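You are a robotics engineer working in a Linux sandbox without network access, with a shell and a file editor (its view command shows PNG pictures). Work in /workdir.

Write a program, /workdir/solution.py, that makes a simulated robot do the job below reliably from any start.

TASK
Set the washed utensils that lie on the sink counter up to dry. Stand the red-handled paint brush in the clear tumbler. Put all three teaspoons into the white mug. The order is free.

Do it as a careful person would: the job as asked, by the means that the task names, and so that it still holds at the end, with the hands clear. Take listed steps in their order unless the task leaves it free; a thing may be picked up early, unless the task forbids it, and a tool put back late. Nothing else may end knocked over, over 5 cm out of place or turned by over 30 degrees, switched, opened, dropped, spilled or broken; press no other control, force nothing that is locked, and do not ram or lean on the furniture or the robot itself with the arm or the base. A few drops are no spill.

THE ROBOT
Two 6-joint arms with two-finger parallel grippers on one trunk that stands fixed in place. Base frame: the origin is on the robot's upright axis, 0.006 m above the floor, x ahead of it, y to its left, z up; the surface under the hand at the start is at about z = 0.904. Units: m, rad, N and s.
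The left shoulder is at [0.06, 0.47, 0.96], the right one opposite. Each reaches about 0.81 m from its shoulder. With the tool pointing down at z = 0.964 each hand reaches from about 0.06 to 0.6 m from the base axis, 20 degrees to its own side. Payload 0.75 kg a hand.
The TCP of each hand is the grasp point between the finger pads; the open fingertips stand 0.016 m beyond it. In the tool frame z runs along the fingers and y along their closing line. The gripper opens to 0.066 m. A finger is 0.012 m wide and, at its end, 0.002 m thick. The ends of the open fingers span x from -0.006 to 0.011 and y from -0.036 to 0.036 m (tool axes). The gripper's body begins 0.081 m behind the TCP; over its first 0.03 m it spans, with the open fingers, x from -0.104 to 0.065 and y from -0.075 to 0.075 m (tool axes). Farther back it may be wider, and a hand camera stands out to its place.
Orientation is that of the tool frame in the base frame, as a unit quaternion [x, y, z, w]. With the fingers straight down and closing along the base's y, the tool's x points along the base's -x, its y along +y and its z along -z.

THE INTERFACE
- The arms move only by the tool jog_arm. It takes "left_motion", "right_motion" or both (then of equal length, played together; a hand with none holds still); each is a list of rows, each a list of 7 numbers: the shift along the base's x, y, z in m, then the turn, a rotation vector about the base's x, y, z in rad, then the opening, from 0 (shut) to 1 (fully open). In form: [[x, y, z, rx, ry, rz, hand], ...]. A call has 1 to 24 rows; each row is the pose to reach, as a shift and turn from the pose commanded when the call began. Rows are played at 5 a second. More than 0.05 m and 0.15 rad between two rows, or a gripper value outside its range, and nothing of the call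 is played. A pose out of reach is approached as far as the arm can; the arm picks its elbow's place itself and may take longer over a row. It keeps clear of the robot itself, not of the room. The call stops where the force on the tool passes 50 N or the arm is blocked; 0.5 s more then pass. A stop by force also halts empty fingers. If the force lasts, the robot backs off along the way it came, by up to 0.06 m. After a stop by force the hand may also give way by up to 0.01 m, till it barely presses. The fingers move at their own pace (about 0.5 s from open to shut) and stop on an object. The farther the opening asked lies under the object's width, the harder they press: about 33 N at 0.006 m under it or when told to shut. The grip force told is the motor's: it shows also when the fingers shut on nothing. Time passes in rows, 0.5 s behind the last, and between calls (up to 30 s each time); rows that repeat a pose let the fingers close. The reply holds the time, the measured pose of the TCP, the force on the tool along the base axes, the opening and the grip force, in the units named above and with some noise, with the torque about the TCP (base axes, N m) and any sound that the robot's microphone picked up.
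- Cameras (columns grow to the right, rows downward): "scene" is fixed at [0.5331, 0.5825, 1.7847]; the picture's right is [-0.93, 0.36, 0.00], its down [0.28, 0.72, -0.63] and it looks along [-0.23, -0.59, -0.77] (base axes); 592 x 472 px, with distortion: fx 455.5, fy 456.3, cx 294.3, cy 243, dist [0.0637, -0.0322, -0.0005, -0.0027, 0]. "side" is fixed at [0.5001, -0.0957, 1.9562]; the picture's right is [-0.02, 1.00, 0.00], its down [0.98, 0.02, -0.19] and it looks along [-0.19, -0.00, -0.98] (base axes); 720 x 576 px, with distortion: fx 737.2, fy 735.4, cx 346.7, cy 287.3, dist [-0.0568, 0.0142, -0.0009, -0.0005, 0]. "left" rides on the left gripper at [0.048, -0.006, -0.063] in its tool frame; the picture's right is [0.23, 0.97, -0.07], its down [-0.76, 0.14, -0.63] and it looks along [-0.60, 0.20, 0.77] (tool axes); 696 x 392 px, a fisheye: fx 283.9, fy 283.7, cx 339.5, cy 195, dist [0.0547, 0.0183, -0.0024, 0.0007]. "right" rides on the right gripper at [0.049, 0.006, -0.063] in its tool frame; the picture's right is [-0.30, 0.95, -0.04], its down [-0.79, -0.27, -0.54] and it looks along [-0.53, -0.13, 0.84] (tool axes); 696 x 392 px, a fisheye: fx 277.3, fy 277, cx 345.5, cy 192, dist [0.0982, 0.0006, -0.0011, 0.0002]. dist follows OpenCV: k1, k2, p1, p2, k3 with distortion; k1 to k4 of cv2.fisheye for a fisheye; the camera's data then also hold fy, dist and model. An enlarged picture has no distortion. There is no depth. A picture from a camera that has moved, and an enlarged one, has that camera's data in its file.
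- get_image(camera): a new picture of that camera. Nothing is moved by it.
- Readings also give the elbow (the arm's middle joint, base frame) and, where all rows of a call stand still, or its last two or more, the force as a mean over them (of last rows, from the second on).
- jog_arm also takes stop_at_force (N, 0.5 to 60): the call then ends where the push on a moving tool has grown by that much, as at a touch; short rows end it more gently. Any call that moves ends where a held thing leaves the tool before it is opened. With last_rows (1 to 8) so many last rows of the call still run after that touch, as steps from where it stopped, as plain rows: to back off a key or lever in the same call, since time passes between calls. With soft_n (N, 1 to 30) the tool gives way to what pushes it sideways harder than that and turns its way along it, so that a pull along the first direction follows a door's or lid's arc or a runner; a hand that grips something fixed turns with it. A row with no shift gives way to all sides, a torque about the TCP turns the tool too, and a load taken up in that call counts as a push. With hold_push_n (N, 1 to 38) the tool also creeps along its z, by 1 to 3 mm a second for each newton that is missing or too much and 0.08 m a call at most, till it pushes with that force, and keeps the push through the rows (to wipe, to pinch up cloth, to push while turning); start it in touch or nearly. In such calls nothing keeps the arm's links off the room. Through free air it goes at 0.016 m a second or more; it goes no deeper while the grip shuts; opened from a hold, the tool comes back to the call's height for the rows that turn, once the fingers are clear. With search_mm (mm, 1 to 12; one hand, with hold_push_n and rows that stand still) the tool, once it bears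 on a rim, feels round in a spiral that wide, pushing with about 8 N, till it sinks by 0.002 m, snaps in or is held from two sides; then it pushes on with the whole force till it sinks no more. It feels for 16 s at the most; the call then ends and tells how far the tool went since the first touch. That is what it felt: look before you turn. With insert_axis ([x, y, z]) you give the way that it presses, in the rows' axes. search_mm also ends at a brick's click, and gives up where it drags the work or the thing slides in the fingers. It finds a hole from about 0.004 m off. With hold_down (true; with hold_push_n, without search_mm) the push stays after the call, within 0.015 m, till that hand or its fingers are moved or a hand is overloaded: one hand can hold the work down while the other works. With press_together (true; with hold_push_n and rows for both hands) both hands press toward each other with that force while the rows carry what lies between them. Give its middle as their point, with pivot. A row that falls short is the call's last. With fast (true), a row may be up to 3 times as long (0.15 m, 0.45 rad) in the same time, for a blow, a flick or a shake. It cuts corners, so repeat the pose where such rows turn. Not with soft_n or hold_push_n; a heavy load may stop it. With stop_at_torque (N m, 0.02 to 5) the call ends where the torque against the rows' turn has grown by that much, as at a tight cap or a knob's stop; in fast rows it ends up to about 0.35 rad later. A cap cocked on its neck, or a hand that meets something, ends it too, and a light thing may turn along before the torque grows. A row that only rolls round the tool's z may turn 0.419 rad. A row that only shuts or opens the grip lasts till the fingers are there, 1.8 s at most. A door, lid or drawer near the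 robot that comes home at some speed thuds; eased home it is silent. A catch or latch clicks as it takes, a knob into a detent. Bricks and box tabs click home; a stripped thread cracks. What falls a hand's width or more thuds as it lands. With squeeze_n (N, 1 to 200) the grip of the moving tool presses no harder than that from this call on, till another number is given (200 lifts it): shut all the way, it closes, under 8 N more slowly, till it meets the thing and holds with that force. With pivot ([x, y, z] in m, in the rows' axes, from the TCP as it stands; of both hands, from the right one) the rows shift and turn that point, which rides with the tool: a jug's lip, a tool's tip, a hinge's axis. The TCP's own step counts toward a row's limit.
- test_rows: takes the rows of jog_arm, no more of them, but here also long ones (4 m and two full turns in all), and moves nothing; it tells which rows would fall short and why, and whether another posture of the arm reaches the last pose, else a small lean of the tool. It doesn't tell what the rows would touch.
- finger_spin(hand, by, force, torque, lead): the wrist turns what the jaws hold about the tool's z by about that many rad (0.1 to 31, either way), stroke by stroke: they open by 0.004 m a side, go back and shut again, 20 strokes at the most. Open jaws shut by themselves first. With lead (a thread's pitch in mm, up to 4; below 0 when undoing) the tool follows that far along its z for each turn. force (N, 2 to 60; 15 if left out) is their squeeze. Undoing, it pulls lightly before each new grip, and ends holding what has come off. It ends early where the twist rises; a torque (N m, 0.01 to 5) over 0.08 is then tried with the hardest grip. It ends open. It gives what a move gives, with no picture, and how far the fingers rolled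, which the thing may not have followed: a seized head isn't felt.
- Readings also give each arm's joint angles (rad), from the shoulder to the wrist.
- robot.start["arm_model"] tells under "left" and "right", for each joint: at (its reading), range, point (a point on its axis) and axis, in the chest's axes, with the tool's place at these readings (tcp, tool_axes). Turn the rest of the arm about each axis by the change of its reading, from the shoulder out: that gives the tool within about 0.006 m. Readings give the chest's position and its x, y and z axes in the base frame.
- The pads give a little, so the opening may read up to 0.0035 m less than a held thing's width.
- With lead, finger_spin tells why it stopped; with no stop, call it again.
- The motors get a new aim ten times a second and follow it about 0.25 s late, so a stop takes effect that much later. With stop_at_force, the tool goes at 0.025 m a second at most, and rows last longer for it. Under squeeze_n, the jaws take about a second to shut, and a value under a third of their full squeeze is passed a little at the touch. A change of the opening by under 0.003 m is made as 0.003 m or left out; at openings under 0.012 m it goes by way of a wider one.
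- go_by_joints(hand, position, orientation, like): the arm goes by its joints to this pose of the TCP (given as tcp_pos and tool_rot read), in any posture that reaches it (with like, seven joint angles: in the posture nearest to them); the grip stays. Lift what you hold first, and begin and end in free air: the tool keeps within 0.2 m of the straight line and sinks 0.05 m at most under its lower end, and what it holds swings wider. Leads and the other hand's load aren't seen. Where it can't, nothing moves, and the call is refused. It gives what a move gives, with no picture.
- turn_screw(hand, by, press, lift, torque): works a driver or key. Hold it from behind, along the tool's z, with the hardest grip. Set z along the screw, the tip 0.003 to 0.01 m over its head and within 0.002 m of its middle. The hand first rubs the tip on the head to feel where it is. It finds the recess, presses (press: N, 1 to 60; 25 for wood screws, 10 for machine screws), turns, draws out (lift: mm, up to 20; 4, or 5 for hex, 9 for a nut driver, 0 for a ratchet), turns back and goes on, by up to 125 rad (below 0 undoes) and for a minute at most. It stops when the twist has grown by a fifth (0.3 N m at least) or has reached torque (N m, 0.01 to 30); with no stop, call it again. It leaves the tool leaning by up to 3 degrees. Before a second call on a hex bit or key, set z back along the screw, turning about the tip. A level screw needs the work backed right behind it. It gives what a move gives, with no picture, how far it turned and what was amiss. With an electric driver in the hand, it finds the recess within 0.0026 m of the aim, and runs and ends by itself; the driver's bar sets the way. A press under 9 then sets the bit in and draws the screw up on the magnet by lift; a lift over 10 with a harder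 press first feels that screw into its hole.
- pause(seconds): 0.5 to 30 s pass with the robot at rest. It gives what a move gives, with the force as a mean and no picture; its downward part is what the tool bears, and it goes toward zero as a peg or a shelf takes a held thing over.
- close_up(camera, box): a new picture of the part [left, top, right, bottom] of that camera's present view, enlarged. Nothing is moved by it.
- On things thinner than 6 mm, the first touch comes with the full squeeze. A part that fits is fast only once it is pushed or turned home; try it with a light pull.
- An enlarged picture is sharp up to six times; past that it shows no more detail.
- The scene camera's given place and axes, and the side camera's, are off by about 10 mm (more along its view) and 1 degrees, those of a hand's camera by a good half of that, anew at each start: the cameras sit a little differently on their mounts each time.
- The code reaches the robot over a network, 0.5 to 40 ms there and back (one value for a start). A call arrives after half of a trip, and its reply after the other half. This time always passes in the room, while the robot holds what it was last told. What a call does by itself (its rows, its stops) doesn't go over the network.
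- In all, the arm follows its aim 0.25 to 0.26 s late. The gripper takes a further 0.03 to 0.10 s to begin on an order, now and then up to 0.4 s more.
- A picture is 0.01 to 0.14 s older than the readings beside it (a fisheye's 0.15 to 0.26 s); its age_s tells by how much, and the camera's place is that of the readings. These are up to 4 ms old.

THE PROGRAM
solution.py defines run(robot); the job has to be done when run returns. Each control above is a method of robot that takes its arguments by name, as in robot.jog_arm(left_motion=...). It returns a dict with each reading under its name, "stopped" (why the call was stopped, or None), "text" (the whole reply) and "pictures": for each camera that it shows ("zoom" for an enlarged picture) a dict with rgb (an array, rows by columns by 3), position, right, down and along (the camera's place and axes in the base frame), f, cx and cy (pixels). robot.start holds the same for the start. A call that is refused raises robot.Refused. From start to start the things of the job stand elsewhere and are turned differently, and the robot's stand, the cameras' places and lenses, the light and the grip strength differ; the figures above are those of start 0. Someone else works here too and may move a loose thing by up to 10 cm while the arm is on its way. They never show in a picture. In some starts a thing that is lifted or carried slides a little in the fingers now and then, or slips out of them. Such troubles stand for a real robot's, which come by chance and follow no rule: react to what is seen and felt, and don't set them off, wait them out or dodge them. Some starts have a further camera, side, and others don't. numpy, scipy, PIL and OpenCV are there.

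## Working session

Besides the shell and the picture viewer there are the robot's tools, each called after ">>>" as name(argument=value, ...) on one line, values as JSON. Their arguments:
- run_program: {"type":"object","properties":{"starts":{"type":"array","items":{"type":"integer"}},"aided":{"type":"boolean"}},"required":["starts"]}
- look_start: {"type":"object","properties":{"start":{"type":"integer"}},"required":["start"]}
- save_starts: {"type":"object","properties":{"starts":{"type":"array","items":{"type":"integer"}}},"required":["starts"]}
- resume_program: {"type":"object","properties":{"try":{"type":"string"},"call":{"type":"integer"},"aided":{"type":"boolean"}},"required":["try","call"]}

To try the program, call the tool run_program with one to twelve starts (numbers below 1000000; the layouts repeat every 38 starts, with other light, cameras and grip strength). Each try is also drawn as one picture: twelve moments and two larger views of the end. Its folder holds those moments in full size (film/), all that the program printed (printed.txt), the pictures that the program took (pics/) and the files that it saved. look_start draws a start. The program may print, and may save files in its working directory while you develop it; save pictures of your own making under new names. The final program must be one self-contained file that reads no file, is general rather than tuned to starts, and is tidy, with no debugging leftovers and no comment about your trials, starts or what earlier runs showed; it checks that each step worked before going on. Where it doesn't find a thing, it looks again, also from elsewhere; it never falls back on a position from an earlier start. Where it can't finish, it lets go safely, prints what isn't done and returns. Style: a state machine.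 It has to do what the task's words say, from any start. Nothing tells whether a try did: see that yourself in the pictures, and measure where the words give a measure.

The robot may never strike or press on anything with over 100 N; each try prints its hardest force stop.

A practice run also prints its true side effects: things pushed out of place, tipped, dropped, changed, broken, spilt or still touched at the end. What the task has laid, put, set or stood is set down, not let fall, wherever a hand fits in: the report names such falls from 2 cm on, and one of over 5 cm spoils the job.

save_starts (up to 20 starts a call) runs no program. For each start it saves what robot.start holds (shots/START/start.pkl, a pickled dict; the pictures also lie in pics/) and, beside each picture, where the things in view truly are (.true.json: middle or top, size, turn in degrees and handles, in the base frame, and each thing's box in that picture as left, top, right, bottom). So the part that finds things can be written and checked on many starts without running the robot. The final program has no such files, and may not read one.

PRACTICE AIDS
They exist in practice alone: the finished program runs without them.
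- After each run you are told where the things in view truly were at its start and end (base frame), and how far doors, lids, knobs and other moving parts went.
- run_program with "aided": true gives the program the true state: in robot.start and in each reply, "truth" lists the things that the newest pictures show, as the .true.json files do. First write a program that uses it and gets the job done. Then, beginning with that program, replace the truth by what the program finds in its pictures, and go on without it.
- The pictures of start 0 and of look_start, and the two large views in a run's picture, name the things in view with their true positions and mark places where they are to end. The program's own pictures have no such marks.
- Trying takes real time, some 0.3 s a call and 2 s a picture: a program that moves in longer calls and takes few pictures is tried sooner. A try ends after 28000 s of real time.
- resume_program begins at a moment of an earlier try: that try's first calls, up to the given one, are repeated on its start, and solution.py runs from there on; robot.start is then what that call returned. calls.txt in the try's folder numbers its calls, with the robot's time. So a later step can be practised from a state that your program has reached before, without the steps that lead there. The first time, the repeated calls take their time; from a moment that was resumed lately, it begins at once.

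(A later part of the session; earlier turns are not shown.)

```bash
cd /workdir && cat src/p2.py src/p3.py
```

```text
# ---------------------------------------------------------------- pictures and calibration

def camera_pose(picture):
    axes = np.array([picture["right"], picture["down"], picture["along"]]).T
    return frame(picture["position"], Rotation.from_matrix(axes).as_matrix())


def tool_pose(readings, side):
    return frame(readings[side + "_tcp_pos"], Rotation.from_quat(readings[side + "_tool_rot"]).as_matrix())


def edge_field(image):
    """Direction of the local edges as cosine and sine of the doubled angle, whatever their contrast."""
    smooth = blur(image.astype(np.float32), 0.8)
    gx, gy = cv2.Scharr(smooth, -1, 1, 0) / 32, cv2.Scharr(smooth, -1, 0, 1) / 32
    xx, yy, xy = (cv2.transform(g, np.full((1, 3), 1 / 3)) for g in (gx * gx, gy * gy, gx * gy))
    return np.dstack([yy - xx, -2 * xy]) / (xx + yy + 2.0)[..., None]


class View:
    """An undistorted picture with the pose of its camera."""

    def __init__(self, camera, picture):
        self.camera, self.rgb = camera, np.asarray(picture["rgb"])
        self.lens = np.array([[picture["f"], 0, picture["cx"]], [0, picture["f"], picture["cy"]], [0, 0, 1]])
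        self.told = camera_pose(picture)
        self.pose = frame(-ROUGH_COUNTER_HEIGHT * UP) @ self.told
        self.clear = np.ones(self.rgb.shape[:2], np.float32)
        self.edges = blur(edge_field(self.rgb), 1.0)

    def softened(self):
        """The same view with wider edges, for a search from farther off."""
        twin = copy(self)
        twin.edges = blur(self.edges, 3.0)
        return twin

    def project(self, points):
        local = (points - self.pose[:3, 3]) @ (self.pose[:3, :3] @ self.lens.T)
        return np.clip(local[..., :2] / np.maximum(local[..., 2:], 1e-4), -9999, 9999).astype(np.float32)

    def sights(self, points):
        """Directions to the points in the camera's axes."""
        return unit((points - self.pose[:3, 3]) @ self.pose[:3, :3])

    def hide(self, points):
        """Leaves out what lies behind a convex body."""
        cv2.fillConvexPoly(self.clear, cv2.convexHull(self.project(points).astype(np.int32)), 0)
        self.edges *= self.clear[..., None]

    def flat(self, image, grid, height=0.0):
        """The image as it would look from above if all that it shows lay at this height."""
        plane = np.array([[grid.cell, 0, grid.origin[0]], [0, grid.cell, grid.origin[1]], [0, 0, height]])
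        plane[:, 2] -= self.pose[:3, 3]
        return cv2.warpPerspective(image, self.lens @ self.pose[:3, :3].T @ plane, (grid.size, grid.size),
                                   flags=cv2.INTER_LINEAR | cv2.WARP_INVERSE_MAP)

    def covers(self, grid, height=0.0):
        """The cells that the picture shows from steeply enough."""
        rows, columns = np.ogrid[:self.clear.shape[0], :self.clear.shape[1]]
        x, y = (columns - self.lens[0, 2]) / self.lens[0, 0], (rows - self.lens[1, 2]) / self.lens[1, 1]
        rise = (x * self.pose[2, 0] + y * self.pose[2, 1] + self.pose[2, 2]) / np.sqrt(x * x + y * y + 1)
        return (self.flat(self.clear * (rise < -0.3), grid, height) > 0.99).astype(np.float32)

    def speckle(self, grid):
        """The stone's pattern from above, freed of light and shade; zero where it isn't seen."""
        seen, mm = self.covers(grid), MM / grid.cell
        grey = self.flat(cv2.cvtColor(self.rgb, cv2.COLOR_RGB2GRAY).astype(np.float32), grid)

        def mean(image, sigma):
            return blur(image * seen, sigma * mm) / (blur(seen, sigma * mm) + 1e-6)

        band = (mean(grey, 1) - mean(grey, 4)) * seen
        return np.clip(band / np.sqrt(mean(band * band, 6) + 2.0), -2.5, 2.5)


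def match_patches(first, second, half, reach, count):
    """Cells of the first pattern, and the cells where their surroundings recur in the second."""
    side, rim = 2 * half + 1, half + reach
    usable = (cv2.blur(first * first, (side, side)) > 0.4) & (cv2.blur(second * second, (side, side)) > 0.2)
    usable = usable[rim:-rim, rim:-rim]
    gap = max(int(np.sqrt(usable.sum() / count)), half)
    pairs = []
    for r, c in np.argwhere(usable[::gap, ::gap]) * gap + rim:
        fit = cv2.matchTemplate(second[r - rim:r + rim + 1, c - rim:c + rim + 1],
                                first[r - half:r + half + 1, c - half:c + half + 1], cv2.TM_CCOEFF_NORMED)
        _, top, _, (u, v) = cv2.minMaxLoc(fit)
        if top > 0.45 and 0 < u < 2 * reach and 0 < v < 2 * reach:
            before, after = fit[[v, v - 1], [u - 1, u]], fit[[v, v + 1], [u + 1, u]]
            peak = (after - before) / (2 * (2 * top - after - before) + 1e-9)
            pairs.append([[c, r], peak + [c + u - reach, r + v - reach]])
    if len(pairs) >= 10:
        pairs = np.array(pairs)
        agree = cv2.findHomography(pairs[:, 0], pairs[:, 1], cv2.RANSAC, 1.5)[1].ravel() > 0
        if agree.sum() >= 10:
            return pairs[agree, 0], pairs[agree, 1]
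    return np.zeros((2, 0, 2))


class Calibration:
    """Joint offsets, camera mounts and counter height that make all pictures agree on the counter."""

    JOINT_SPREAD = [0.001, 0.005, 0.005, 0.05, 0.05, 0.05]
    MOUNT_SPREAD = [0.005, 0.005, 0.01] + [0.007] * 3
    FIXED_SPREAD = [0.01, 0.01, 0.02] + [0.017] * 3
    HEIGHT_SPREAD = 0.015

    def __init__(self, start, arm, fixed_cameras):
        self.arm, self.cameras = arm, [arm.side] + fixed_cameras
        self.mount = np.linalg.inv(tool_pose(start, arm.side)) @ camera_pose(start["pictures"][arm.side])
        self.spread = np.array([self.HEIGHT_SPREAD] + self.JOINT_SPREAD + self.MOUNT_SPREAD
                               + self.FIXED_SPREAD * len(fixed_cameras))
        self.values = np.zeros(len(self.spread))
        self.shots, self.ties = [], {}

    @property
    def offsets(self):
        return self.values[1:7]

    def tools(self, told, values):
        """True tool poses at the told poses of the hand camera."""
        q = self.arm.joints(self.arm.from_base(told @ np.linalg.inv(self.mount)))
        rise = self.arm.counter_height - ROUGH_COUNTER_HEIGHT - values[0]
        return frame(rise * UP) @ self.arm.tool(q + values[1:7])

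    def poses(self, values):
        """True camera poses of all shots."""
        camera, told = (np.array(column) for column in zip(*self.shots))
        poses = frame(-(ROUGH_COUNTER_HEIGHT + values[0]) * UP) @ told
        poses[camera == 0] = self.tools(told[camera == 0], values) @ self.mount
        return poses @ nudge(values[7:].reshape(-1, 6))[camera]

    def enter(self, view):
        view.number = len(self.shots)
        self.shots.append((self.cameras.index(view.camera), view.told))
        view.pose = self.poses(self.values)[-1]

    def improve(self, views, grid, rough):
        """Ties the views together by their speckle, searching widely while the calibration is rough."""
        stages = [(grid.coarser(1.6), 10, 35, 100), (grid, 11, 6, 40)] if rough else []
        for raster, half, reach, count in stages + [(grid, 11, 4, 40)]:
            patterns = [(view, view.speckle(raster)) for view in views]
            for (one, first), (other, second) in combinations(patterns, 2):
                here, there = match_patches(first, second, half, reach, count)
                self.ties[one.number, other.number] = np.stack(
                    [one.sights(raster.points(here)), other.sights(raster.points(there))], 1)
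            self.solve()
            poses = self.poses(self.values)
            for view in views:
                view.pose = poses[view.number]

    def solve(self):
        shots = np.repeat(list(self.ties), [len(rays) for rays in self.ties.values()], 0)
        sights = np.concatenate(list(self.ties.values()))

        def misfit(scaled):
            poses = self.poses(scaled * self.spread)[shots]
            rays = np.einsum("...ij,...j->...i", poses[..., :3, :3], sights)
            hits = poses[..., :2, 3] - rays[..., :2] * (poses[..., 2, 3] / rays[..., 2])[..., None]
            gaps = (hits[:, 0] - hits[:, 1]).ravel() / (1.5 * MM)
            return np.r_[gaps / (1 + gaps**2) ** 0.25, scaled]

        self.values = optimize.least_squares(misfit, self.values / self.spread, max_nfev=25).x * self.spread
        self.arm.counter_height = ROUGH_COUNTER_HEIGHT + self.values[0]


# ---------------------------------------------------------------- the things

def segments(line):
    """The ends of a polyline's pieces, pair by pair."""
    return np.repeat(line, 2, -2)[..., 1:-1, :]


@dataclass(frozen=True)
class Grip:
    at: float           # place along the utensil
    top: float          # how high the utensil is there
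    lower_end: int      # the end that goes into the vessel: 1 for the head, -1 for the handle
    cost: float


@dataclass(frozen=True)
class Goal:
    vessel: str
    floor: float        # height of the vessel's inner bottom
    stances: tuple      # lean, distance of the lower end from the axis against that lean, and cost


class Shape:
    """A kind of utensil as it lies, with x from its handle to its head. The profile is given in mm."""

    def __init__(self, name, goal, along, half_width, height, neck, size_spread, grips):
        self.name, self.goal, self.size_spread, self.grips = name, goal, size_spread, grips
        self.profile = MM * np.array([along, half_width, height], float)
        self.half_length = self.profile[0, -1]
        side = self.profile.T
        ring = np.vstack([side, side[::-1] * [1, -1, 1], side[:1]])
        run = np.r_[0, np.cumsum(length(np.diff(ring, axis=0)))]
        self.points = np.stack([np.interp(np.linspace(0, run[-1], 81), run, column) for column in ring.T], -1)
        self.handle, self.head = self.points[self.points[:, 0] < neck * MM], self.points[self.points[:, 0] > neck * MM]

    def section(self, at):
        """Width and height at a place along the utensil."""
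        return 2 * np.interp(at, *self.profile[:2]), np.interp(at, *self.profile[::2])


SPOON = Shape(
    "teaspoon", Goal("mug", 0.007, ((0.45, 0.02, 0.0), (0.3, 0.02, 0.3), (0.15, 0.02, 0.9), (0.03, 0.02, 2.5),
                                    (-0.25, -0.005, 6.0))),
    along=[-70, -66, -56, -44, -30, -15, 0, 10, 18, 23, 26, 29, 33, 39, 46, 54, 61, 66, 70],
    half_width=[1.2, 4.3, 4.1, 3.9, 3.6, 2.7, 1.9, 1.7, 1.6, 2.9, 4.5, 8, 11.5, 13.8, 14.2, 13.2, 10.5, 7.5, 1.5],
    height=[1.5, 2, 2.5, 3, 4.7, 8, 11.5, 13, 13.5, 12, 10, 9.5, 9, 9, 9, 9.5, 9.7, 9.5, 9.5],
    neck=22, size_spread=0.0,
    grips=[Grip(-0.022, 0.0065, 1, 0.0), Grip(-0.012, 0.0087, 1, 0.0), Grip(0.012, 0.013, -1, 1.5)])

BRUSH = Shape(
    "paint brush", Goal("tumbler", 0.014, ((0.2, -0.009, 0.0),)),
    along=[-103, -100, -92, -75, -55, -28, -15, 0, 13, 48, 100, 103],
    half_width=[2, 7, 12, 14, 12.5, 9.5, 11.5, 19, 23, 23.5, 24, 22],
    height=[12, 12, 12, 12, 12, 12, 12, 12, 13, 14, 12, 11],
    neck=13, size_spread=0.08,
    grips=[Grip(0.028, 0.015, -1, 0.0), Grip(-0.028, 0.0145, -1, 2.5)])


@dataclass(eq=False)
class Utensil:
    """A utensil; the pose of one that is held is given in the tool frame."""
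    shape: Shape
    pose: np.ndarray
    size: float = 1.0

    @property
    def points(self):
        return place(self.pose, self.shape.points * self.size)

    def end(self, way):
        """The tip of the head (1) or of the handle (-1), in the utensil's own frame."""
        at = way * self.shape.half_length
        return vector(at, 0, min(self.shape.section(at)[1], 0.008)) * self.size


@dataclass(eq=False)
class Vessel:
    """An upright round thing, given by the middle line of its rim: x, y, height and radius."""
    name: str
    rim: np.ndarray

    @property
    def centre(self):
        return vector(*self.rim[:2], 0.0)

    @property
    def height(self):
        return self.rim[2]

    @property
    def radius(self):
        return self.rim[3]


CIRCLE = compass(np.linspace(0, 2 * np.pi, 49))
YAWS = np.radians(np.arange(0, 360, 6))


def rim_lines(trials):
    """Circles from rows of x, y, height and radius."""
    return trials[..., None, :3] + trials[..., None, 3:] * CIRCLE


# ---------------------------------------------------------------- finding things

def sample(image, pixels):
    return cv2.remap(image, pixels, None, cv2.INTER_LINEAR)


def outline_score(views, lines):
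    """How well each polyline follows edges in the views: about 0 by chance, 1 at the best."""
    total, seen = 0.0, 0.0
    for view in views:
        pixels = view.project(lines)
        middle, (dx, dy) = (pixels[:, 1:] + pixels[:, :-1]) / 2, np.moveaxis(np.diff(pixels, axis=1), -1, 0)
        edges = sample(view.edges, middle)
        along = (edges[..., 0] * (dx * dx - dy * dy) + edges[..., 1] * 2 * dx * dy) / (dx * dx + dy * dy + 1e-6)
        total, seen = total + along.mean(1), seen + sample(view.clear, middle).mean(1)
    return total / np.maximum(seen, 0.4 * len(views))


def fit_outline(views, lines, start, spread):
    """Searches around the start for the values whose outline fits best; gives them and their score."""
    random, best = np.random.default_rng(0), np.asarray(start, float)
    for shrink in 0.55 ** np.arange(5):
        trials = np.vstack([best, best + shrink * random.uniform(-1, 1, (100 * len(best), len(best))) * spread])
        scores = outline_score(views, lines(trials))
        best = trials[scores.argmax()]
    return best, scores.max()


def fit_lying(views, utensil, reach):
    def poses(trials):
        return utensil.pose @ frame(vector(trials[..., 0], trials[..., 1], 0), turn("z", trials[..., 2]))

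    def lines(trials):
        return place(poses(trials), utensil.shape.points * trials[:, 3, None, None])

    best, score = fit_outline(views, lines, [0, 0, 0, utensil.size], [reach, reach, 0.08, utensil.shape.size_spread])
    return Utensil(utensil.shape, poses(best), best[3]), score


def fit_held(view, tool, held):
    """The utensil as it now sits in the fingers: it may have slid, pivoted or rolled between the pads."""
    pads = frame([0.003, 0, FINGERTIP - 0.005], held.pose[:3, :3])

    def poses(trials):
        return pads @ nudge(trials) @ np.linalg.inv(pads) @ held.pose

    def lines(trials):
        return place(tool @ poses(trials), held.shape.points * held.size)

    rough, _ = fit_outline([view.softened()], lines, np.zeros(6), [0.012, 0.001, 0.002, 0.2, 0.3, 0.03])
    best, score = fit_outline([view], lines, rough, [0.002, 0.001, 0.001, 0.1, 0.05, 0.02])
    return replace(held, pose=poses(best)), score


def peaks(image, apart, least, most):
    """Row and column of the highest local maxima."""
    found = np.argwhere((image == ndimage.maximum_filter(image, apart)) & (image > least))
    return found[np.argsort(-image[tuple(found.T)])][:most]


class EdgeMap:
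    """The edges that the views have in common, layer by layer above the counter."""

    def __init__(self, views, grid):
        self.views, self.grid, self.layers = views, grid, {}

    def layer(self, height):
        if height not in self.layers:
            seen = [view.covers(self.grid, height)[..., None] for view in self.views]
            edges = [edge_field(view.flat(view.rgb, self.grid, height)) for view in self.views]
            mean = sum(e * s for e, s in zip(edges, seen)) / (sum(seen) + 1)
            self.layers[height] = mean - blur(mean, 0.02 / self.grid.cell)
        return self.layers[height]

    def scan(self, line, height):
        """The score of a level outline with its origin at each cell."""
        half = int(np.abs(line[:, :2]).max() / self.grid.cell) + 1
        columns, rows = np.round((line[1:, :2] + line[:-1, :2]) / 2 / self.grid.cell).astype(int).T + half
        angles = 2 * bearing(np.diff(line, axis=0))
        score = 0.0
        for channel, weights in enumerate((np.cos(angles), np.sin(angles))):
            kernel = np.zeros((2 * half + 1, 2 * half + 1), np.float32)
            np.add.at(kernel, (rows, columns), weights / len(weights))
            score = score + cv2.filter2D(self.layer(height)[..., channel], -1, kernel)
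        return score


def contrast(image, line, cell):
    """At each cell: the image's mean inside an outline, less its mean in a band around it."""
    band = int(0.012 / cell)
    half = int(np.abs(line[:, :2]).max() / cell) + band + 1
    inside = np.zeros((2 * half + 1, 2 * half + 1), np.float32)
    cv2.fillPoly(inside, [np.round(line[:, :2] / cell + half).astype(np.int32)], 1.0)
    around = cv2.dilate(inside, disc(band)) - cv2.dilate(inside, disc(band // 3))
    return cv2.filter2D(image, -1, inside / inside.sum() - around / around.sum())


def redness(rgb):
    """Near 1 for a pure red, 0 for terracotta and everything paler."""
    red, green, blue = np.moveaxis(rgb.astype(np.float32), -1, 0)
    return np.clip((red - 2.0 * green + 0.5 * np.minimum(blue, green)) / (red + 30) * 2 - 0.2, 0, 1)


def red_spots(views):
    """Rough places of what looks like the brush's handle, the likeliest first."""
    grid, votes = Grid([0.45, 0.0], 0.9, 0.005), 0.0
    for view in views:
        red = view.flat(redness(view.rgb), grid) * view.covers(grid)
        score = np.max([contrast(red, BRUSH.handle @ turn("z", yaw).T, grid.cell) for yaw in YAWS[::3]], 0)
        votes = votes + blur(cv2.dilate(score, disc(8)), 6)
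    return [grid.points(cell[::-1]) for cell in peaks(votes, 80, 0.03, 3)]
```

```bash
cd /workdir && cat src/p4.py src/p5.py
```

```text
# ---------------------------------------------------------------- free space

class Room:
    """Where the counter is bare, and how high the rest may be, judged by the sight lines that reach bare stone."""

    TALLEST = 0.6
    LEVELS = np.arange(0.07, 0.35, 0.01)

    def __init__(self, views, grid, shoulder):
        self.fine, self.grid = grid.coarser(2), grid.coarser(8)
        self.agreement = self.compare(views, grid)
        bare = np.array([blur(image, 2) > 0.55 for image in self.agreement])
        labels, _ = ndimage.label(cv2.morphologyEx((bare.sum(0) >= 2).astype(np.uint8), cv2.MORPH_OPEN, disc(4)))
        self.bare = (labels > 0) & (np.bincount(labels.ravel())[labels] * self.fine.cell**2 > 0.01)
        self.heights = self.carve(views, bare & self.bare)
        self.depth, along = self.counter_axes(shoulder)
        self.heights[self.sink_end(views, along) & (self.heights > 0.1)] = 0.1
        self.heights[self.depth < 0.02] = 0.0
        inner = cv2.erode(cv2.dilate(self.bare[::4, ::4].astype(np.uint8), disc(6)), disc(12))
        self.outside = ndimage.distance_transform_edt(inner == 0) * self.grid.cell
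        self.leave_out([])

    @staticmethod
    def compare(views, grid):
        """For each view, how well its speckle agrees with that of the others."""
        patterns = [view.speckle(grid) for view in views]
        total, window = sum(patterns), 4 * MM / grid.cell

        def local(first, second):
            return blur(first * second, window)[::2, ::2]

        return np.array([local(p, total - p) / np.sqrt((local(p, p) + 0.1) * (local(total - p, total - p) + 0.1))
                         for p in patterns])

    def carve(self, views, bare):
        heights = np.full((self.grid.size, self.grid.size), self.TALLEST)
        for level, (view, mask) in product(self.LEVELS[::-1], list(zip(views, bare.astype(np.float32)))):
            eye = view.pose[:3, 3]
            if eye[2] > level + 0.01:
                ends = eye + (self.grid.points() - eye) * eye[2] / (eye[2] - level)
                heights[sample(mask, self.fine.cells(ends).astype(np.float32)) > 0.5] = level
        return heights * (heights > self.LEVELS[0])

    def counter_axes(self, shoulder):
        """Each cell's distance behind the counter's front edge, and along it from the middle of the grid."""
        cells = self.grid.points() - shoulder
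        stone = np.vstack([cells[self.bare[::4, ::4]], cells.mean((0, 1))])
        normals = compass(np.radians(sorted(range(-80, 81), key=abs)))
        depths = stone @ normals.T
        edge = np.percentile(depths, 0.5, axis=0)
        best = np.argmax((depths < edge + 0.02).sum(0) * (edge > 0.05))
        return cells @ normals[best] - edge[best], (cells - stone[-1]) @ np.cross(UP, normals[best])

    def sink_end(self, views, along):
        """The front of the counter's paler end. The sink there shows no stone, and yet it is low."""
        pale = sum(view.flat(view.rgb.min(2) * view.clear, self.grid) for view in views)
        seen = sum(view.flat(view.clear, self.grid) for view in views)
        ends = [(way * along > 0) & (self.depth < np.minimum(0.24 + 0.5 * way * along, 0.34)) for way in (1, -1)]
        hidden = (self.heights > 0) & (self.depth > 0.05)
        return max(ends, key=lambda end: pale[end & hidden].sum() / (seen[end & hidden].sum() + 100))

    def leave_out(self, vessels):
        """Makes the distance field of everything but the vessels, whose shapes are known more exactly."""
        heights = self.heights.copy()
        for vessel in vessels:
            apart = length(self.grid.points() - vessel.centre) - vessel.radius
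            heights[(apart < 0.015) | (apart < 0.06) & (heights < vessel.height + 0.06)] = 0.0
        solid = np.arange(50)[:, None, None] * self.grid.cell < heights - 1e-6
        self.field = (ndimage.distance_transform_edt(~solid) - ndimage.distance_transform_edt(solid)) * self.grid.cell

    def off_counter(self, points):
        """How far points lie outside the part of the counter where a falling thing would stay."""
        columns, rows = self.grid.cells(points).T
        return ndimage.map_coordinates(self.outside, [rows, columns], order=1, mode="nearest")

    def targets(self):
        """Spots on and beside the bare stone, at which a survey should look."""
        near = cv2.dilate(self.bare[::4, ::4].astype(np.uint8), disc(6)) > 0
        near |= length(self.grid.points()[..., :2] - self.grid.centre) < 0.15
        return self.grid.points()[::3, ::3][(near & (self.depth > 0) & (self.depth < 0.5))[::3, ::3]]

    def distance(self, points):
        columns, rows = np.moveaxis(self.grid.cells(points), -1, 0)
        return ndimage.map_coordinates(self.field, [points[..., 2] / self.grid.cell, rows, columns],
                                       order=1, mode="nearest")


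class Space:
    """The arm's clearance from the room, from upright cylinders and from single points."""

    def __init__(self, arm, room, vessels, points=()):
        self.arm, self.room, self.vessels = arm, room, vessels
        self.points = cKDTree(np.vstack([-UP, *points]))

    def distance(self, points, entered=None):
        least = self.room.distance(points)
        for vessel in self.vessels:
            out = length((points - vessel.centre)[..., :2]) - vessel.radius
            out = (np.abs(out) if vessel is entered else out) - 0.0025
            over = points[..., 2] - vessel.height
            least = np.minimum(least, np.where((out > 0) & (over > 0), np.hypot(out, over), np.maximum(out, over)))
        low = points[..., 2] < self.points.maxes[2] + 0.04
        least[low] = np.minimum(least[low], self.points.query(points[low], distance_upper_bound=0.05)[0] - 0.003)
        return least

    def clearance(self, q, opening, held=None, entered=None):
        """The least gap at each posture. Only the fingers and what they hold may come down to the counter."""
        elbow, wrist, tool = self.arm.links(q)
        hand = place(tool, hand_points(opening))
        forearm = np.linspace(elbow, wrist, 9, axis=-2)
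        gaps = [self.distance(hand, entered), hand[..., finger_points(opening)[..., 0].size:, 2],
                self.distance(forearm) - 0.04, forearm[..., 2] - 0.05]
        if held:
            gaps.append(self.distance(place(tool, held.points)))
        return np.concatenate(gaps, -1).min(-1)


class Scene:
    """What a survey shows: the room, the vessels, and the utensils that lie on the counter."""

    def __init__(self, views, room, spoons_expected):
        self.views, self.room, self.grid = views, room, room.fine
        self.edges = EdgeMap(views, self.grid)
        self.stone = np.clip(np.sort(room.agreement, 0)[-3:].mean(0), 0, 1)
        self.vessels = self.find_vessels()
        self.lying = self.find_brush()
        self.lying += self.find_spoons(spoons_expected)
        self.mug_handle = self.find_mug_handle()
        room.leave_out(self.vessels)

    def vessel(self, name):
        return next((vessel for vessel in self.vessels if vessel.name == name), None)

    def read(self, image, points):
        return sample(image, self.grid.cells(points).astype(np.float32)[None])[0]

    def find_vessels(self):
        sizes = list(product((0.084, 0.089, 0.094, 0.099), (0.031, 0.035, 0.039)))
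        scores = np.array([self.edges.scan(radius * CIRCLE, height) for height, radius in sizes])
        found = []
        for row, column in peaks(scores.max(0) * cv2.dilate(self.room.bare.astype(np.uint8), disc(24)), 41, 0.15, 5):
            guess = [*self.grid.points([column, row])[:2], *sizes[scores[:, row, column].argmax()]]
            rim, score = fit_outline(self.views, rim_lines, guess, [0.005, 0.005, 0.006, 0.004])
            if score > 0.5 and 0.027 < rim[3] < 0.043 and 0.078 < rim[2] < 0.108:
                found.append(Vessel(self.name_vessel(rim), rim))
        return found

    def name_vessel(self, rim):
        """The stone shows through the tumbler; the taller mug is white all over; a jar only has a white lid."""
        middle, through, wall = rim_lines(rim * [1, 1, 0.9, 0.5]), [], []
        for view, agreement in zip(self.views, self.room.agreement):
            eye = view.pose[:3, 3]
            through.append(self.read(agreement, eye + (middle - eye) * eye[2] / (eye[2] - middle[0, 2])).mean())
            near = rim[:3] + rim[3] * compass(bearing(eye - rim[:3]) + np.linspace(-1, 1, 20))
            pixels = view.project(np.array([near - 0.025 * UP, near, 2 * rim[:3] - near]))
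            if sample(view.clear, pixels).mean() > 0.8:
                shades = np.median(sample(view.rgb, pixels)[..., 1], -1)
                wall.append(shades[0] / (shades[1:].max() + 1))
        if np.mean(sorted(through)[-2:]) - 0.32 > 20 * (rim[2] - 0.092) and max(through) > 0.25:
            return "tumbler"
        return "mug" if wall and np.median(wall) > 0.3 and rim[3] > 0.034 else "jar"

    def find_mug_handle(self):
        """Points on the mug's handle, relative to the mug's foot."""
        mug = self.vessel("mug")
        if mug is None:
            return np.zeros((0, 3))
        bow = np.linspace(0.15, np.pi, 14)
        sides = [vector(mug.radius + span * np.sin(bow), y, mug.height - 0.04 + span * np.cos(bow))
                 for span, y in ((0.031, 0), (0.038, 0), (0.035, 0.005), (0.035, -0.005))]
        loops = np.array([place(frame([0, 0, 0], turn("z", YAWS)), side) for side in sides])
        return np.vstack(loops[:, np.argmax(sum(outline_score(self.views, mug.centre + loop[:, :10]) for loop in loops))])

    def candidates(self, shape, image, part, most):
        """Fitted utensils where the edges follow the outline and the image stands out inside the given part."""
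        scores = np.array([self.edges.scan(shape.points @ spin.T, 0.008)
                           * np.maximum(contrast(image, part @ spin.T, self.grid.cell), 0) for spin in turn("z", YAWS)])
        for row, column in peaks(scores.max(0), 15, 0.01, most):
            pose = frame(self.grid.points([column, row]), turn("z", YAWS[scores[:, row, column].argmax()]))
            yield fit_lying(self.views, Utensil(shape, pose), 0.008)

    def find_brush(self):
        seen = [view.covers(self.grid, 0.012) for view in self.views]
        red = sum(view.flat(redness(view.rgb), self.grid, 0.012) * s for view, s in zip(self.views, seen))
        found = self.candidates(BRUSH, red / (sum(seen) + 1), BRUSH.handle, 2)
        return [brush for brush, score in found if score > 0.5][:1]

    def find_spoons(self, expected):
        """Spoons are narrow gaps in the stone's pattern, with the right outline and stone to both sides."""
        filled = cv2.morphologyEx(self.stone, cv2.MORPH_CLOSE, disc(7))
        gaps = (filled - self.stone) * np.clip(4 * filled - 2, 0, 1)
        for brush in self.lying:
            cv2.fillPoly(gaps, [np.round(self.grid.cells(brush.points)).astype(np.int32)], 0.0)
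        beside = SPOON.points + np.sign(SPOON.points) * [0, 0.012, 0]
        rated, spoons = [], []
        for spoon, score in self.candidates(SPOON, gaps, SPOON.points, 12):
            bowl = outline_score(self.views, place(spoon.pose, SPOON.head)[None])[0]
            sides = min(self.read(self.stone, place(spoon.pose, half)).mean() for half in np.array_split(beside, 2))
            if bowl > 0.22 and sides > 0.45:
                rated.append((score + bowl + sides / 2, spoon))
        for rating, spoon in sorted(rated, key=lambda pair: -pair[0]):
            apart = [np.median(cKDTree(other.points).query(spoon.points)[0]) for other in self.lying + spoons]
            if min(apart, default=1) > 0.012 and rating > (1.02 if len(spoons) < expected else 1.2):
                spoons.append(spoon)
        return spoons[:SPOON_COUNT]


# ---------------------------------------------------------------- planning

def subdivide(corners, step):
    """A path through the corner postures on which no joint moves by more than the step."""
    run = np.r_[0, np.cumsum(np.abs(np.diff(corners, axis=0)).max(1) + 1e-9)]
    marks = np.linspace(0, run[-1], int(run[-1] / step) + 2)
    return np.stack([np.interp(marks, run, column) for column in np.transpose(corners)], -1)


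def straight(arm, start, goal):
    """A path that takes the TCP along a straight line."""
    tools = arm.tool(np.linspace(start, goal, 16))
    tools[:, :3, 3] = np.linspace(tools[0, :3, 3], tools[-1, :3, 3], len(tools))
    return arm.joints(tools)


def shifted(arm, q, shift):
    """The posture with the hand shifted, as far as the joints allow."""
    return np.clip(arm.joints(frame(shift) @ arm.tool(q)), arm.low, arm.high)


def find_route(space, start, goal, opening, held=None):
    """A path with room to spare. What is held stays low and over the counter if it can. None if there is none."""
    arm, options = space.arm, []
    load = held.points if held else finger_points(opening)[:, 0]
    floor = min(place(arm.tool(np.array([start, goal])), load)[..., 2].min() - 0.003, 0.04)
    inward = -compass((start[0] + goal[0]) / 2)
    for first, second, pull in product((0, 0.04, 0.08, 0.13, 0.2), (0, 0.04, 0.08, 0.13, 0.2), (0, 0.07, 0.15)):
        a, b = shifted(arm, start, first * UP), shifted(arm, goal, second * UP)
        near_a, near_b = shifted(arm, a, pull * inward), shifted(arm, b, pull * inward)
        for middle in (straight(arm, near_a, near_b), [near_a, near_b]):
            path = subdivide([start, a, *middle, b, goal], 0.04)
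            tools = arm.tool(path)
            lowest = place(tools, load)[..., 2].min(1)
            if arm.slack(path).min() > min(arm.slack(start), 0) - 0.02 and lowest.min() > floor:
                run = np.r_[0, np.cumsum(length(np.diff(tools[:, :3, 3], axis=0)) + 0.002)]
                risk = lowest.mean() + 3 * space.room.off_counter(tools[:, :3, 3]).max() if held else 0.0
                options.append((run[-1] + 2 * risk, run, path))
    ends = space.clearance(np.array([start, goal]), opening, held)
    best, least_lack = None, 0.018
    for _, run, path in sorted(options, key=lambda option: option[0]):
        wanted = np.minimum(0.03, np.minimum(ends[0] + 0.15 * run, ends[1] + 0.15 * (run[-1] - run)))
        if (wanted[::5] - space.clearance(path[::5], opening, held)).max() < least_lack:
            lack = (wanted - space.clearance(path, opening, held)).max()
            if lack < least_lack:
                best, least_lack = path, lack - 0.002
            if lack < 0.004:
                break
    return best


def choose_looks(space, view, targets, taken, count, random, opening, held):
    """Postures from which the hand camera sees the least seen targets, with the wrist turned in many ways."""
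    arm, n = space.arm, 1500
    spots = targets[random.integers(len(targets), size=n)] + random.uniform([-0.08, -0.08, 0.17], [0.08, 0.08, 0.25], (n, 3))
    outward = bearing(spots - arm.shoulder) + random.uniform(-1.2, 1.2, n)
    axes = turn("z", outward) @ turn("y", np.pi - random.uniform(0, 0.7, n)) @ turn("z", random.uniform(-3, 3, n))
    q = arm.joints(frame(spots, axes))
    q = q[arm.slack(q) > 0.05][:400]
    q = np.vstack([taken, q[space.clearance(q, opening, held) > 0.045]])
    cameras = arm.tool(q) @ np.linalg.inv(arm.tool(taken[-1])) @ view.pose
    steep = np.clip((unit(cameras[:, None, :3, 3] - targets)[..., 2] - 0.35) / 0.4, 0, 1)
    sight = steep * sample(view.clear, view.project(place(view.pose @ np.linalg.inv(cameras), targets)))
    chosen = list(range(len(taken)))
    for _ in range(min(count, len(q) - len(taken))):
        gain = sight @ (0.5 + sight[chosen].sum(0)) ** -2.0
        apart = length(cameras[:, None, :2, 3] - cameras[chosen, :2, 3]).min(1)
        turned = length((q[:, None, 3:] - q[chosen, 3:]) * [1, 1, 0.5]).min(1)
        chosen.append(np.argmax(gain * np.minimum(apart, 0.08) * (0.3 + np.minimum(turned, 0.6))))
    looks = q[chosen[len(taken):]]
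    looks = looks[np.argsort(looks[:, 5])]
    return looks if taken[-1][5] < 0 else looks[::-1]


@dataclass(eq=False)
class Grasp:
    tool: np.ndarray    # in the utensil's frame
    grip: Grip
    width: float
    cost: float

    @property
    def opening(self):
        return min(self.width + 0.02, FULL_OPENING)


def backed_off(tool, distance):
    return tool @ frame([0, 0, -distance])


def grasp_options(utensil, for_vessel):
    """Grasps across the utensil with the fingertips down on the counter.

    For the vessel the hand should lean toward the end that goes in, with that end in the camera's sight.
    """
    options = []
    for grip, pitch, roll, flip in product(utensil.shape.grips, np.radians(range(-40, 41, 10)),
                                           np.radians(range(-42, 43, 7)), (0, np.pi)):
        at, top, width = utensil.size * np.array([grip.at, grip.top, utensil.shape.section(grip.at)[0]])
        axes = turn("x", roll) @ turn("y", -pitch * grip.lower_end) @ turn("z", flip) @ turn("y", np.pi)
        if for_vessel and (axes[0, 0] * grip.lower_end < 0 or pitch < -0.2 or abs(roll) > 0.4):
            continue
        tool = frame([at, 0, max(top - width / 4, top / 2)], axes) @ frame([-0.003, 0, 0])
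        tool = backed_off(tool, place(tool, np.vstack(finger_points(width)))[:, 2].min() / axes[2, 2])
        bite = FINGERTIP - place(np.linalg.inv(tool), vector(at, [-width / 2, width / 2], top))[:, 2].max()
        if bite > 0.0005:
            fitness = grip.cost + ((pitch - 0.3) / 0.4) ** 2 if for_vessel else (pitch / 0.6) ** 2
            options.append(Grasp(tool, grip, width, fitness + (roll / 0.25) ** 2 + 0.008 / bite))
    return options


def crowding(gap):
    """The cost of having little room."""
    return (np.maximum(0.014 - gap, 0) / 0.005) ** 2


def workable(space, utensil, grasps):
    """The grasps that the arm can reach without touching anything else."""
    kept = []
    for grasp in grasps:
        q = space.arm.joints(np.array([backed_off(utensil.pose @ grasp.tool, d) for d in (0, HOVER / 2, HOVER)]))
        if space.arm.slack(q).min() > 0:
            gap = space.clearance(q, grasp.opening).min()
            if gap > 0.002:
                kept.append(replace(grasp, cost=grasp.cost + crowding(gap)))
    return kept


def stances(utensil, lower_end, vessel, rise):
    """Ways into the vessel: the utensil's poses from over the rim down to the bottom, and their costs."""
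    goal = utensil.shape.goal
    options = product(YAWS[::2], np.radians(range(-40, 41, 20)), (0, 0.2, 0.4), goal.stances)
    way, spin, swing, lean, offset, cost = np.transpose([(*angles, *stance) for *angles, stance in options])[..., None]
    above = np.linspace(1, 0, 5)
    upright = turn("z", np.pi) @ turn("y", np.pi / 2) @ turn("z", np.pi * (lower_end < 0))
    axes = turn("z", way) @ turn("y", lean - swing * above) @ turn("z", spin) @ upright
    heights = np.linspace(vessel.height + 0.018, goal.floor + rise, len(above))
    tips = vessel.centre + heights[:, None] * UP - (offset * (1 - 0.6 * above))[..., None] * compass(way)
    return frame(tips, axes) @ frame(-utensil.end(lower_end)), (cost + (spin / 0.5) ** 2 + swing)[:, 0]


def plan_insertion(space, utensil, grasps, vessel, rise):
    """The best pair of a grasp and a way into the vessel, as (cost, grasp, poses); None if there is none."""
    ways = {end: stances(utensil, end, vessel, rise) for end in (1, -1)}
    pairs = []
    for grasp in grasps:
        poses, costs = ways[grasp.grip.lower_end]
        q = space.arm.joints(poses @ grasp.tool)
        slack = space.arm.slack(q).min(1)
        costs = grasp.cost + costs + 0.2 * q[:, -1, 3] ** 2 + 5 * np.maximum(0.15 - slack, 0)
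        smooth = np.abs(np.diff(q, axis=1)).max((1, 2)) < 0.3
        pairs += [(costs[i], grasp, poses[i], q[i]) for i in np.flatnonzero((slack > 0) & smooth)]
    best, least = None, np.inf
    for cost, grasp, poses, q in sorted(pairs, key=lambda pair: pair[0])[:4000]:
        if cost >= least:
            break
        for postures in (q[-1:], q):
            gap = space.clearance(postures, grasp.width + RELEASE_GAP, entered=vessel).min()
            if gap < 0.002 or cost + crowding(gap) >= least:
                break
        else:
            least = cost + crowding(gap)
            best = least, grasp, poses
    return best


def plan_set_down(space, held, grasp, regrasp, here):
    """A tool pose that lays the held utensil on bare counter, if it can be, where the regrasp is possible."""
    room, arm = space.room, space.arm
    spots = room.fine.points()[::10, ::10][cv2.erode(room.bare.astype(np.uint8), disc(4))[::10, ::10] > 0]
    poses = frame(spots[:, None], turn("z", YAWS[::4])).reshape(-1, 4, 4)
    q = arm.joints(poses[:, None] @ [grasp.tool, backed_off(grasp.tool, HOVER)])
    poses, q = poses[arm.slack(q).min(1) > 0.03], q[arm.slack(q).min(1) > 0.03]
    gaps = space.distance(place(poses, held.shape.points[::4] * held.size)).min(1)
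    costs = (np.abs(length(poses[:, :3, 3] - arm.shoulder) - 0.48) + 3 * room.off_counter(poses[:, :3, 3])
             + 0.05 * length(q[:, 0] - here) + 5 * np.maximum(0.035 - gaps, 0))
    order = [i for i in np.argsort(costs) if gaps[i] > 0.015][:1500]
    for wanted, i in product(([regrasp] if regrasp else [], []), order):
        again = workable(space, replace(held, pose=poses[i]), wanted)
        if len(again) == len(wanted) and all(later.cost < regrasp.cost + 0.1 for later in again):
            if space.clearance(q[i], grasp.opening).min() > 0.012:
                return poses[i] @ grasp.tool
    return None
```

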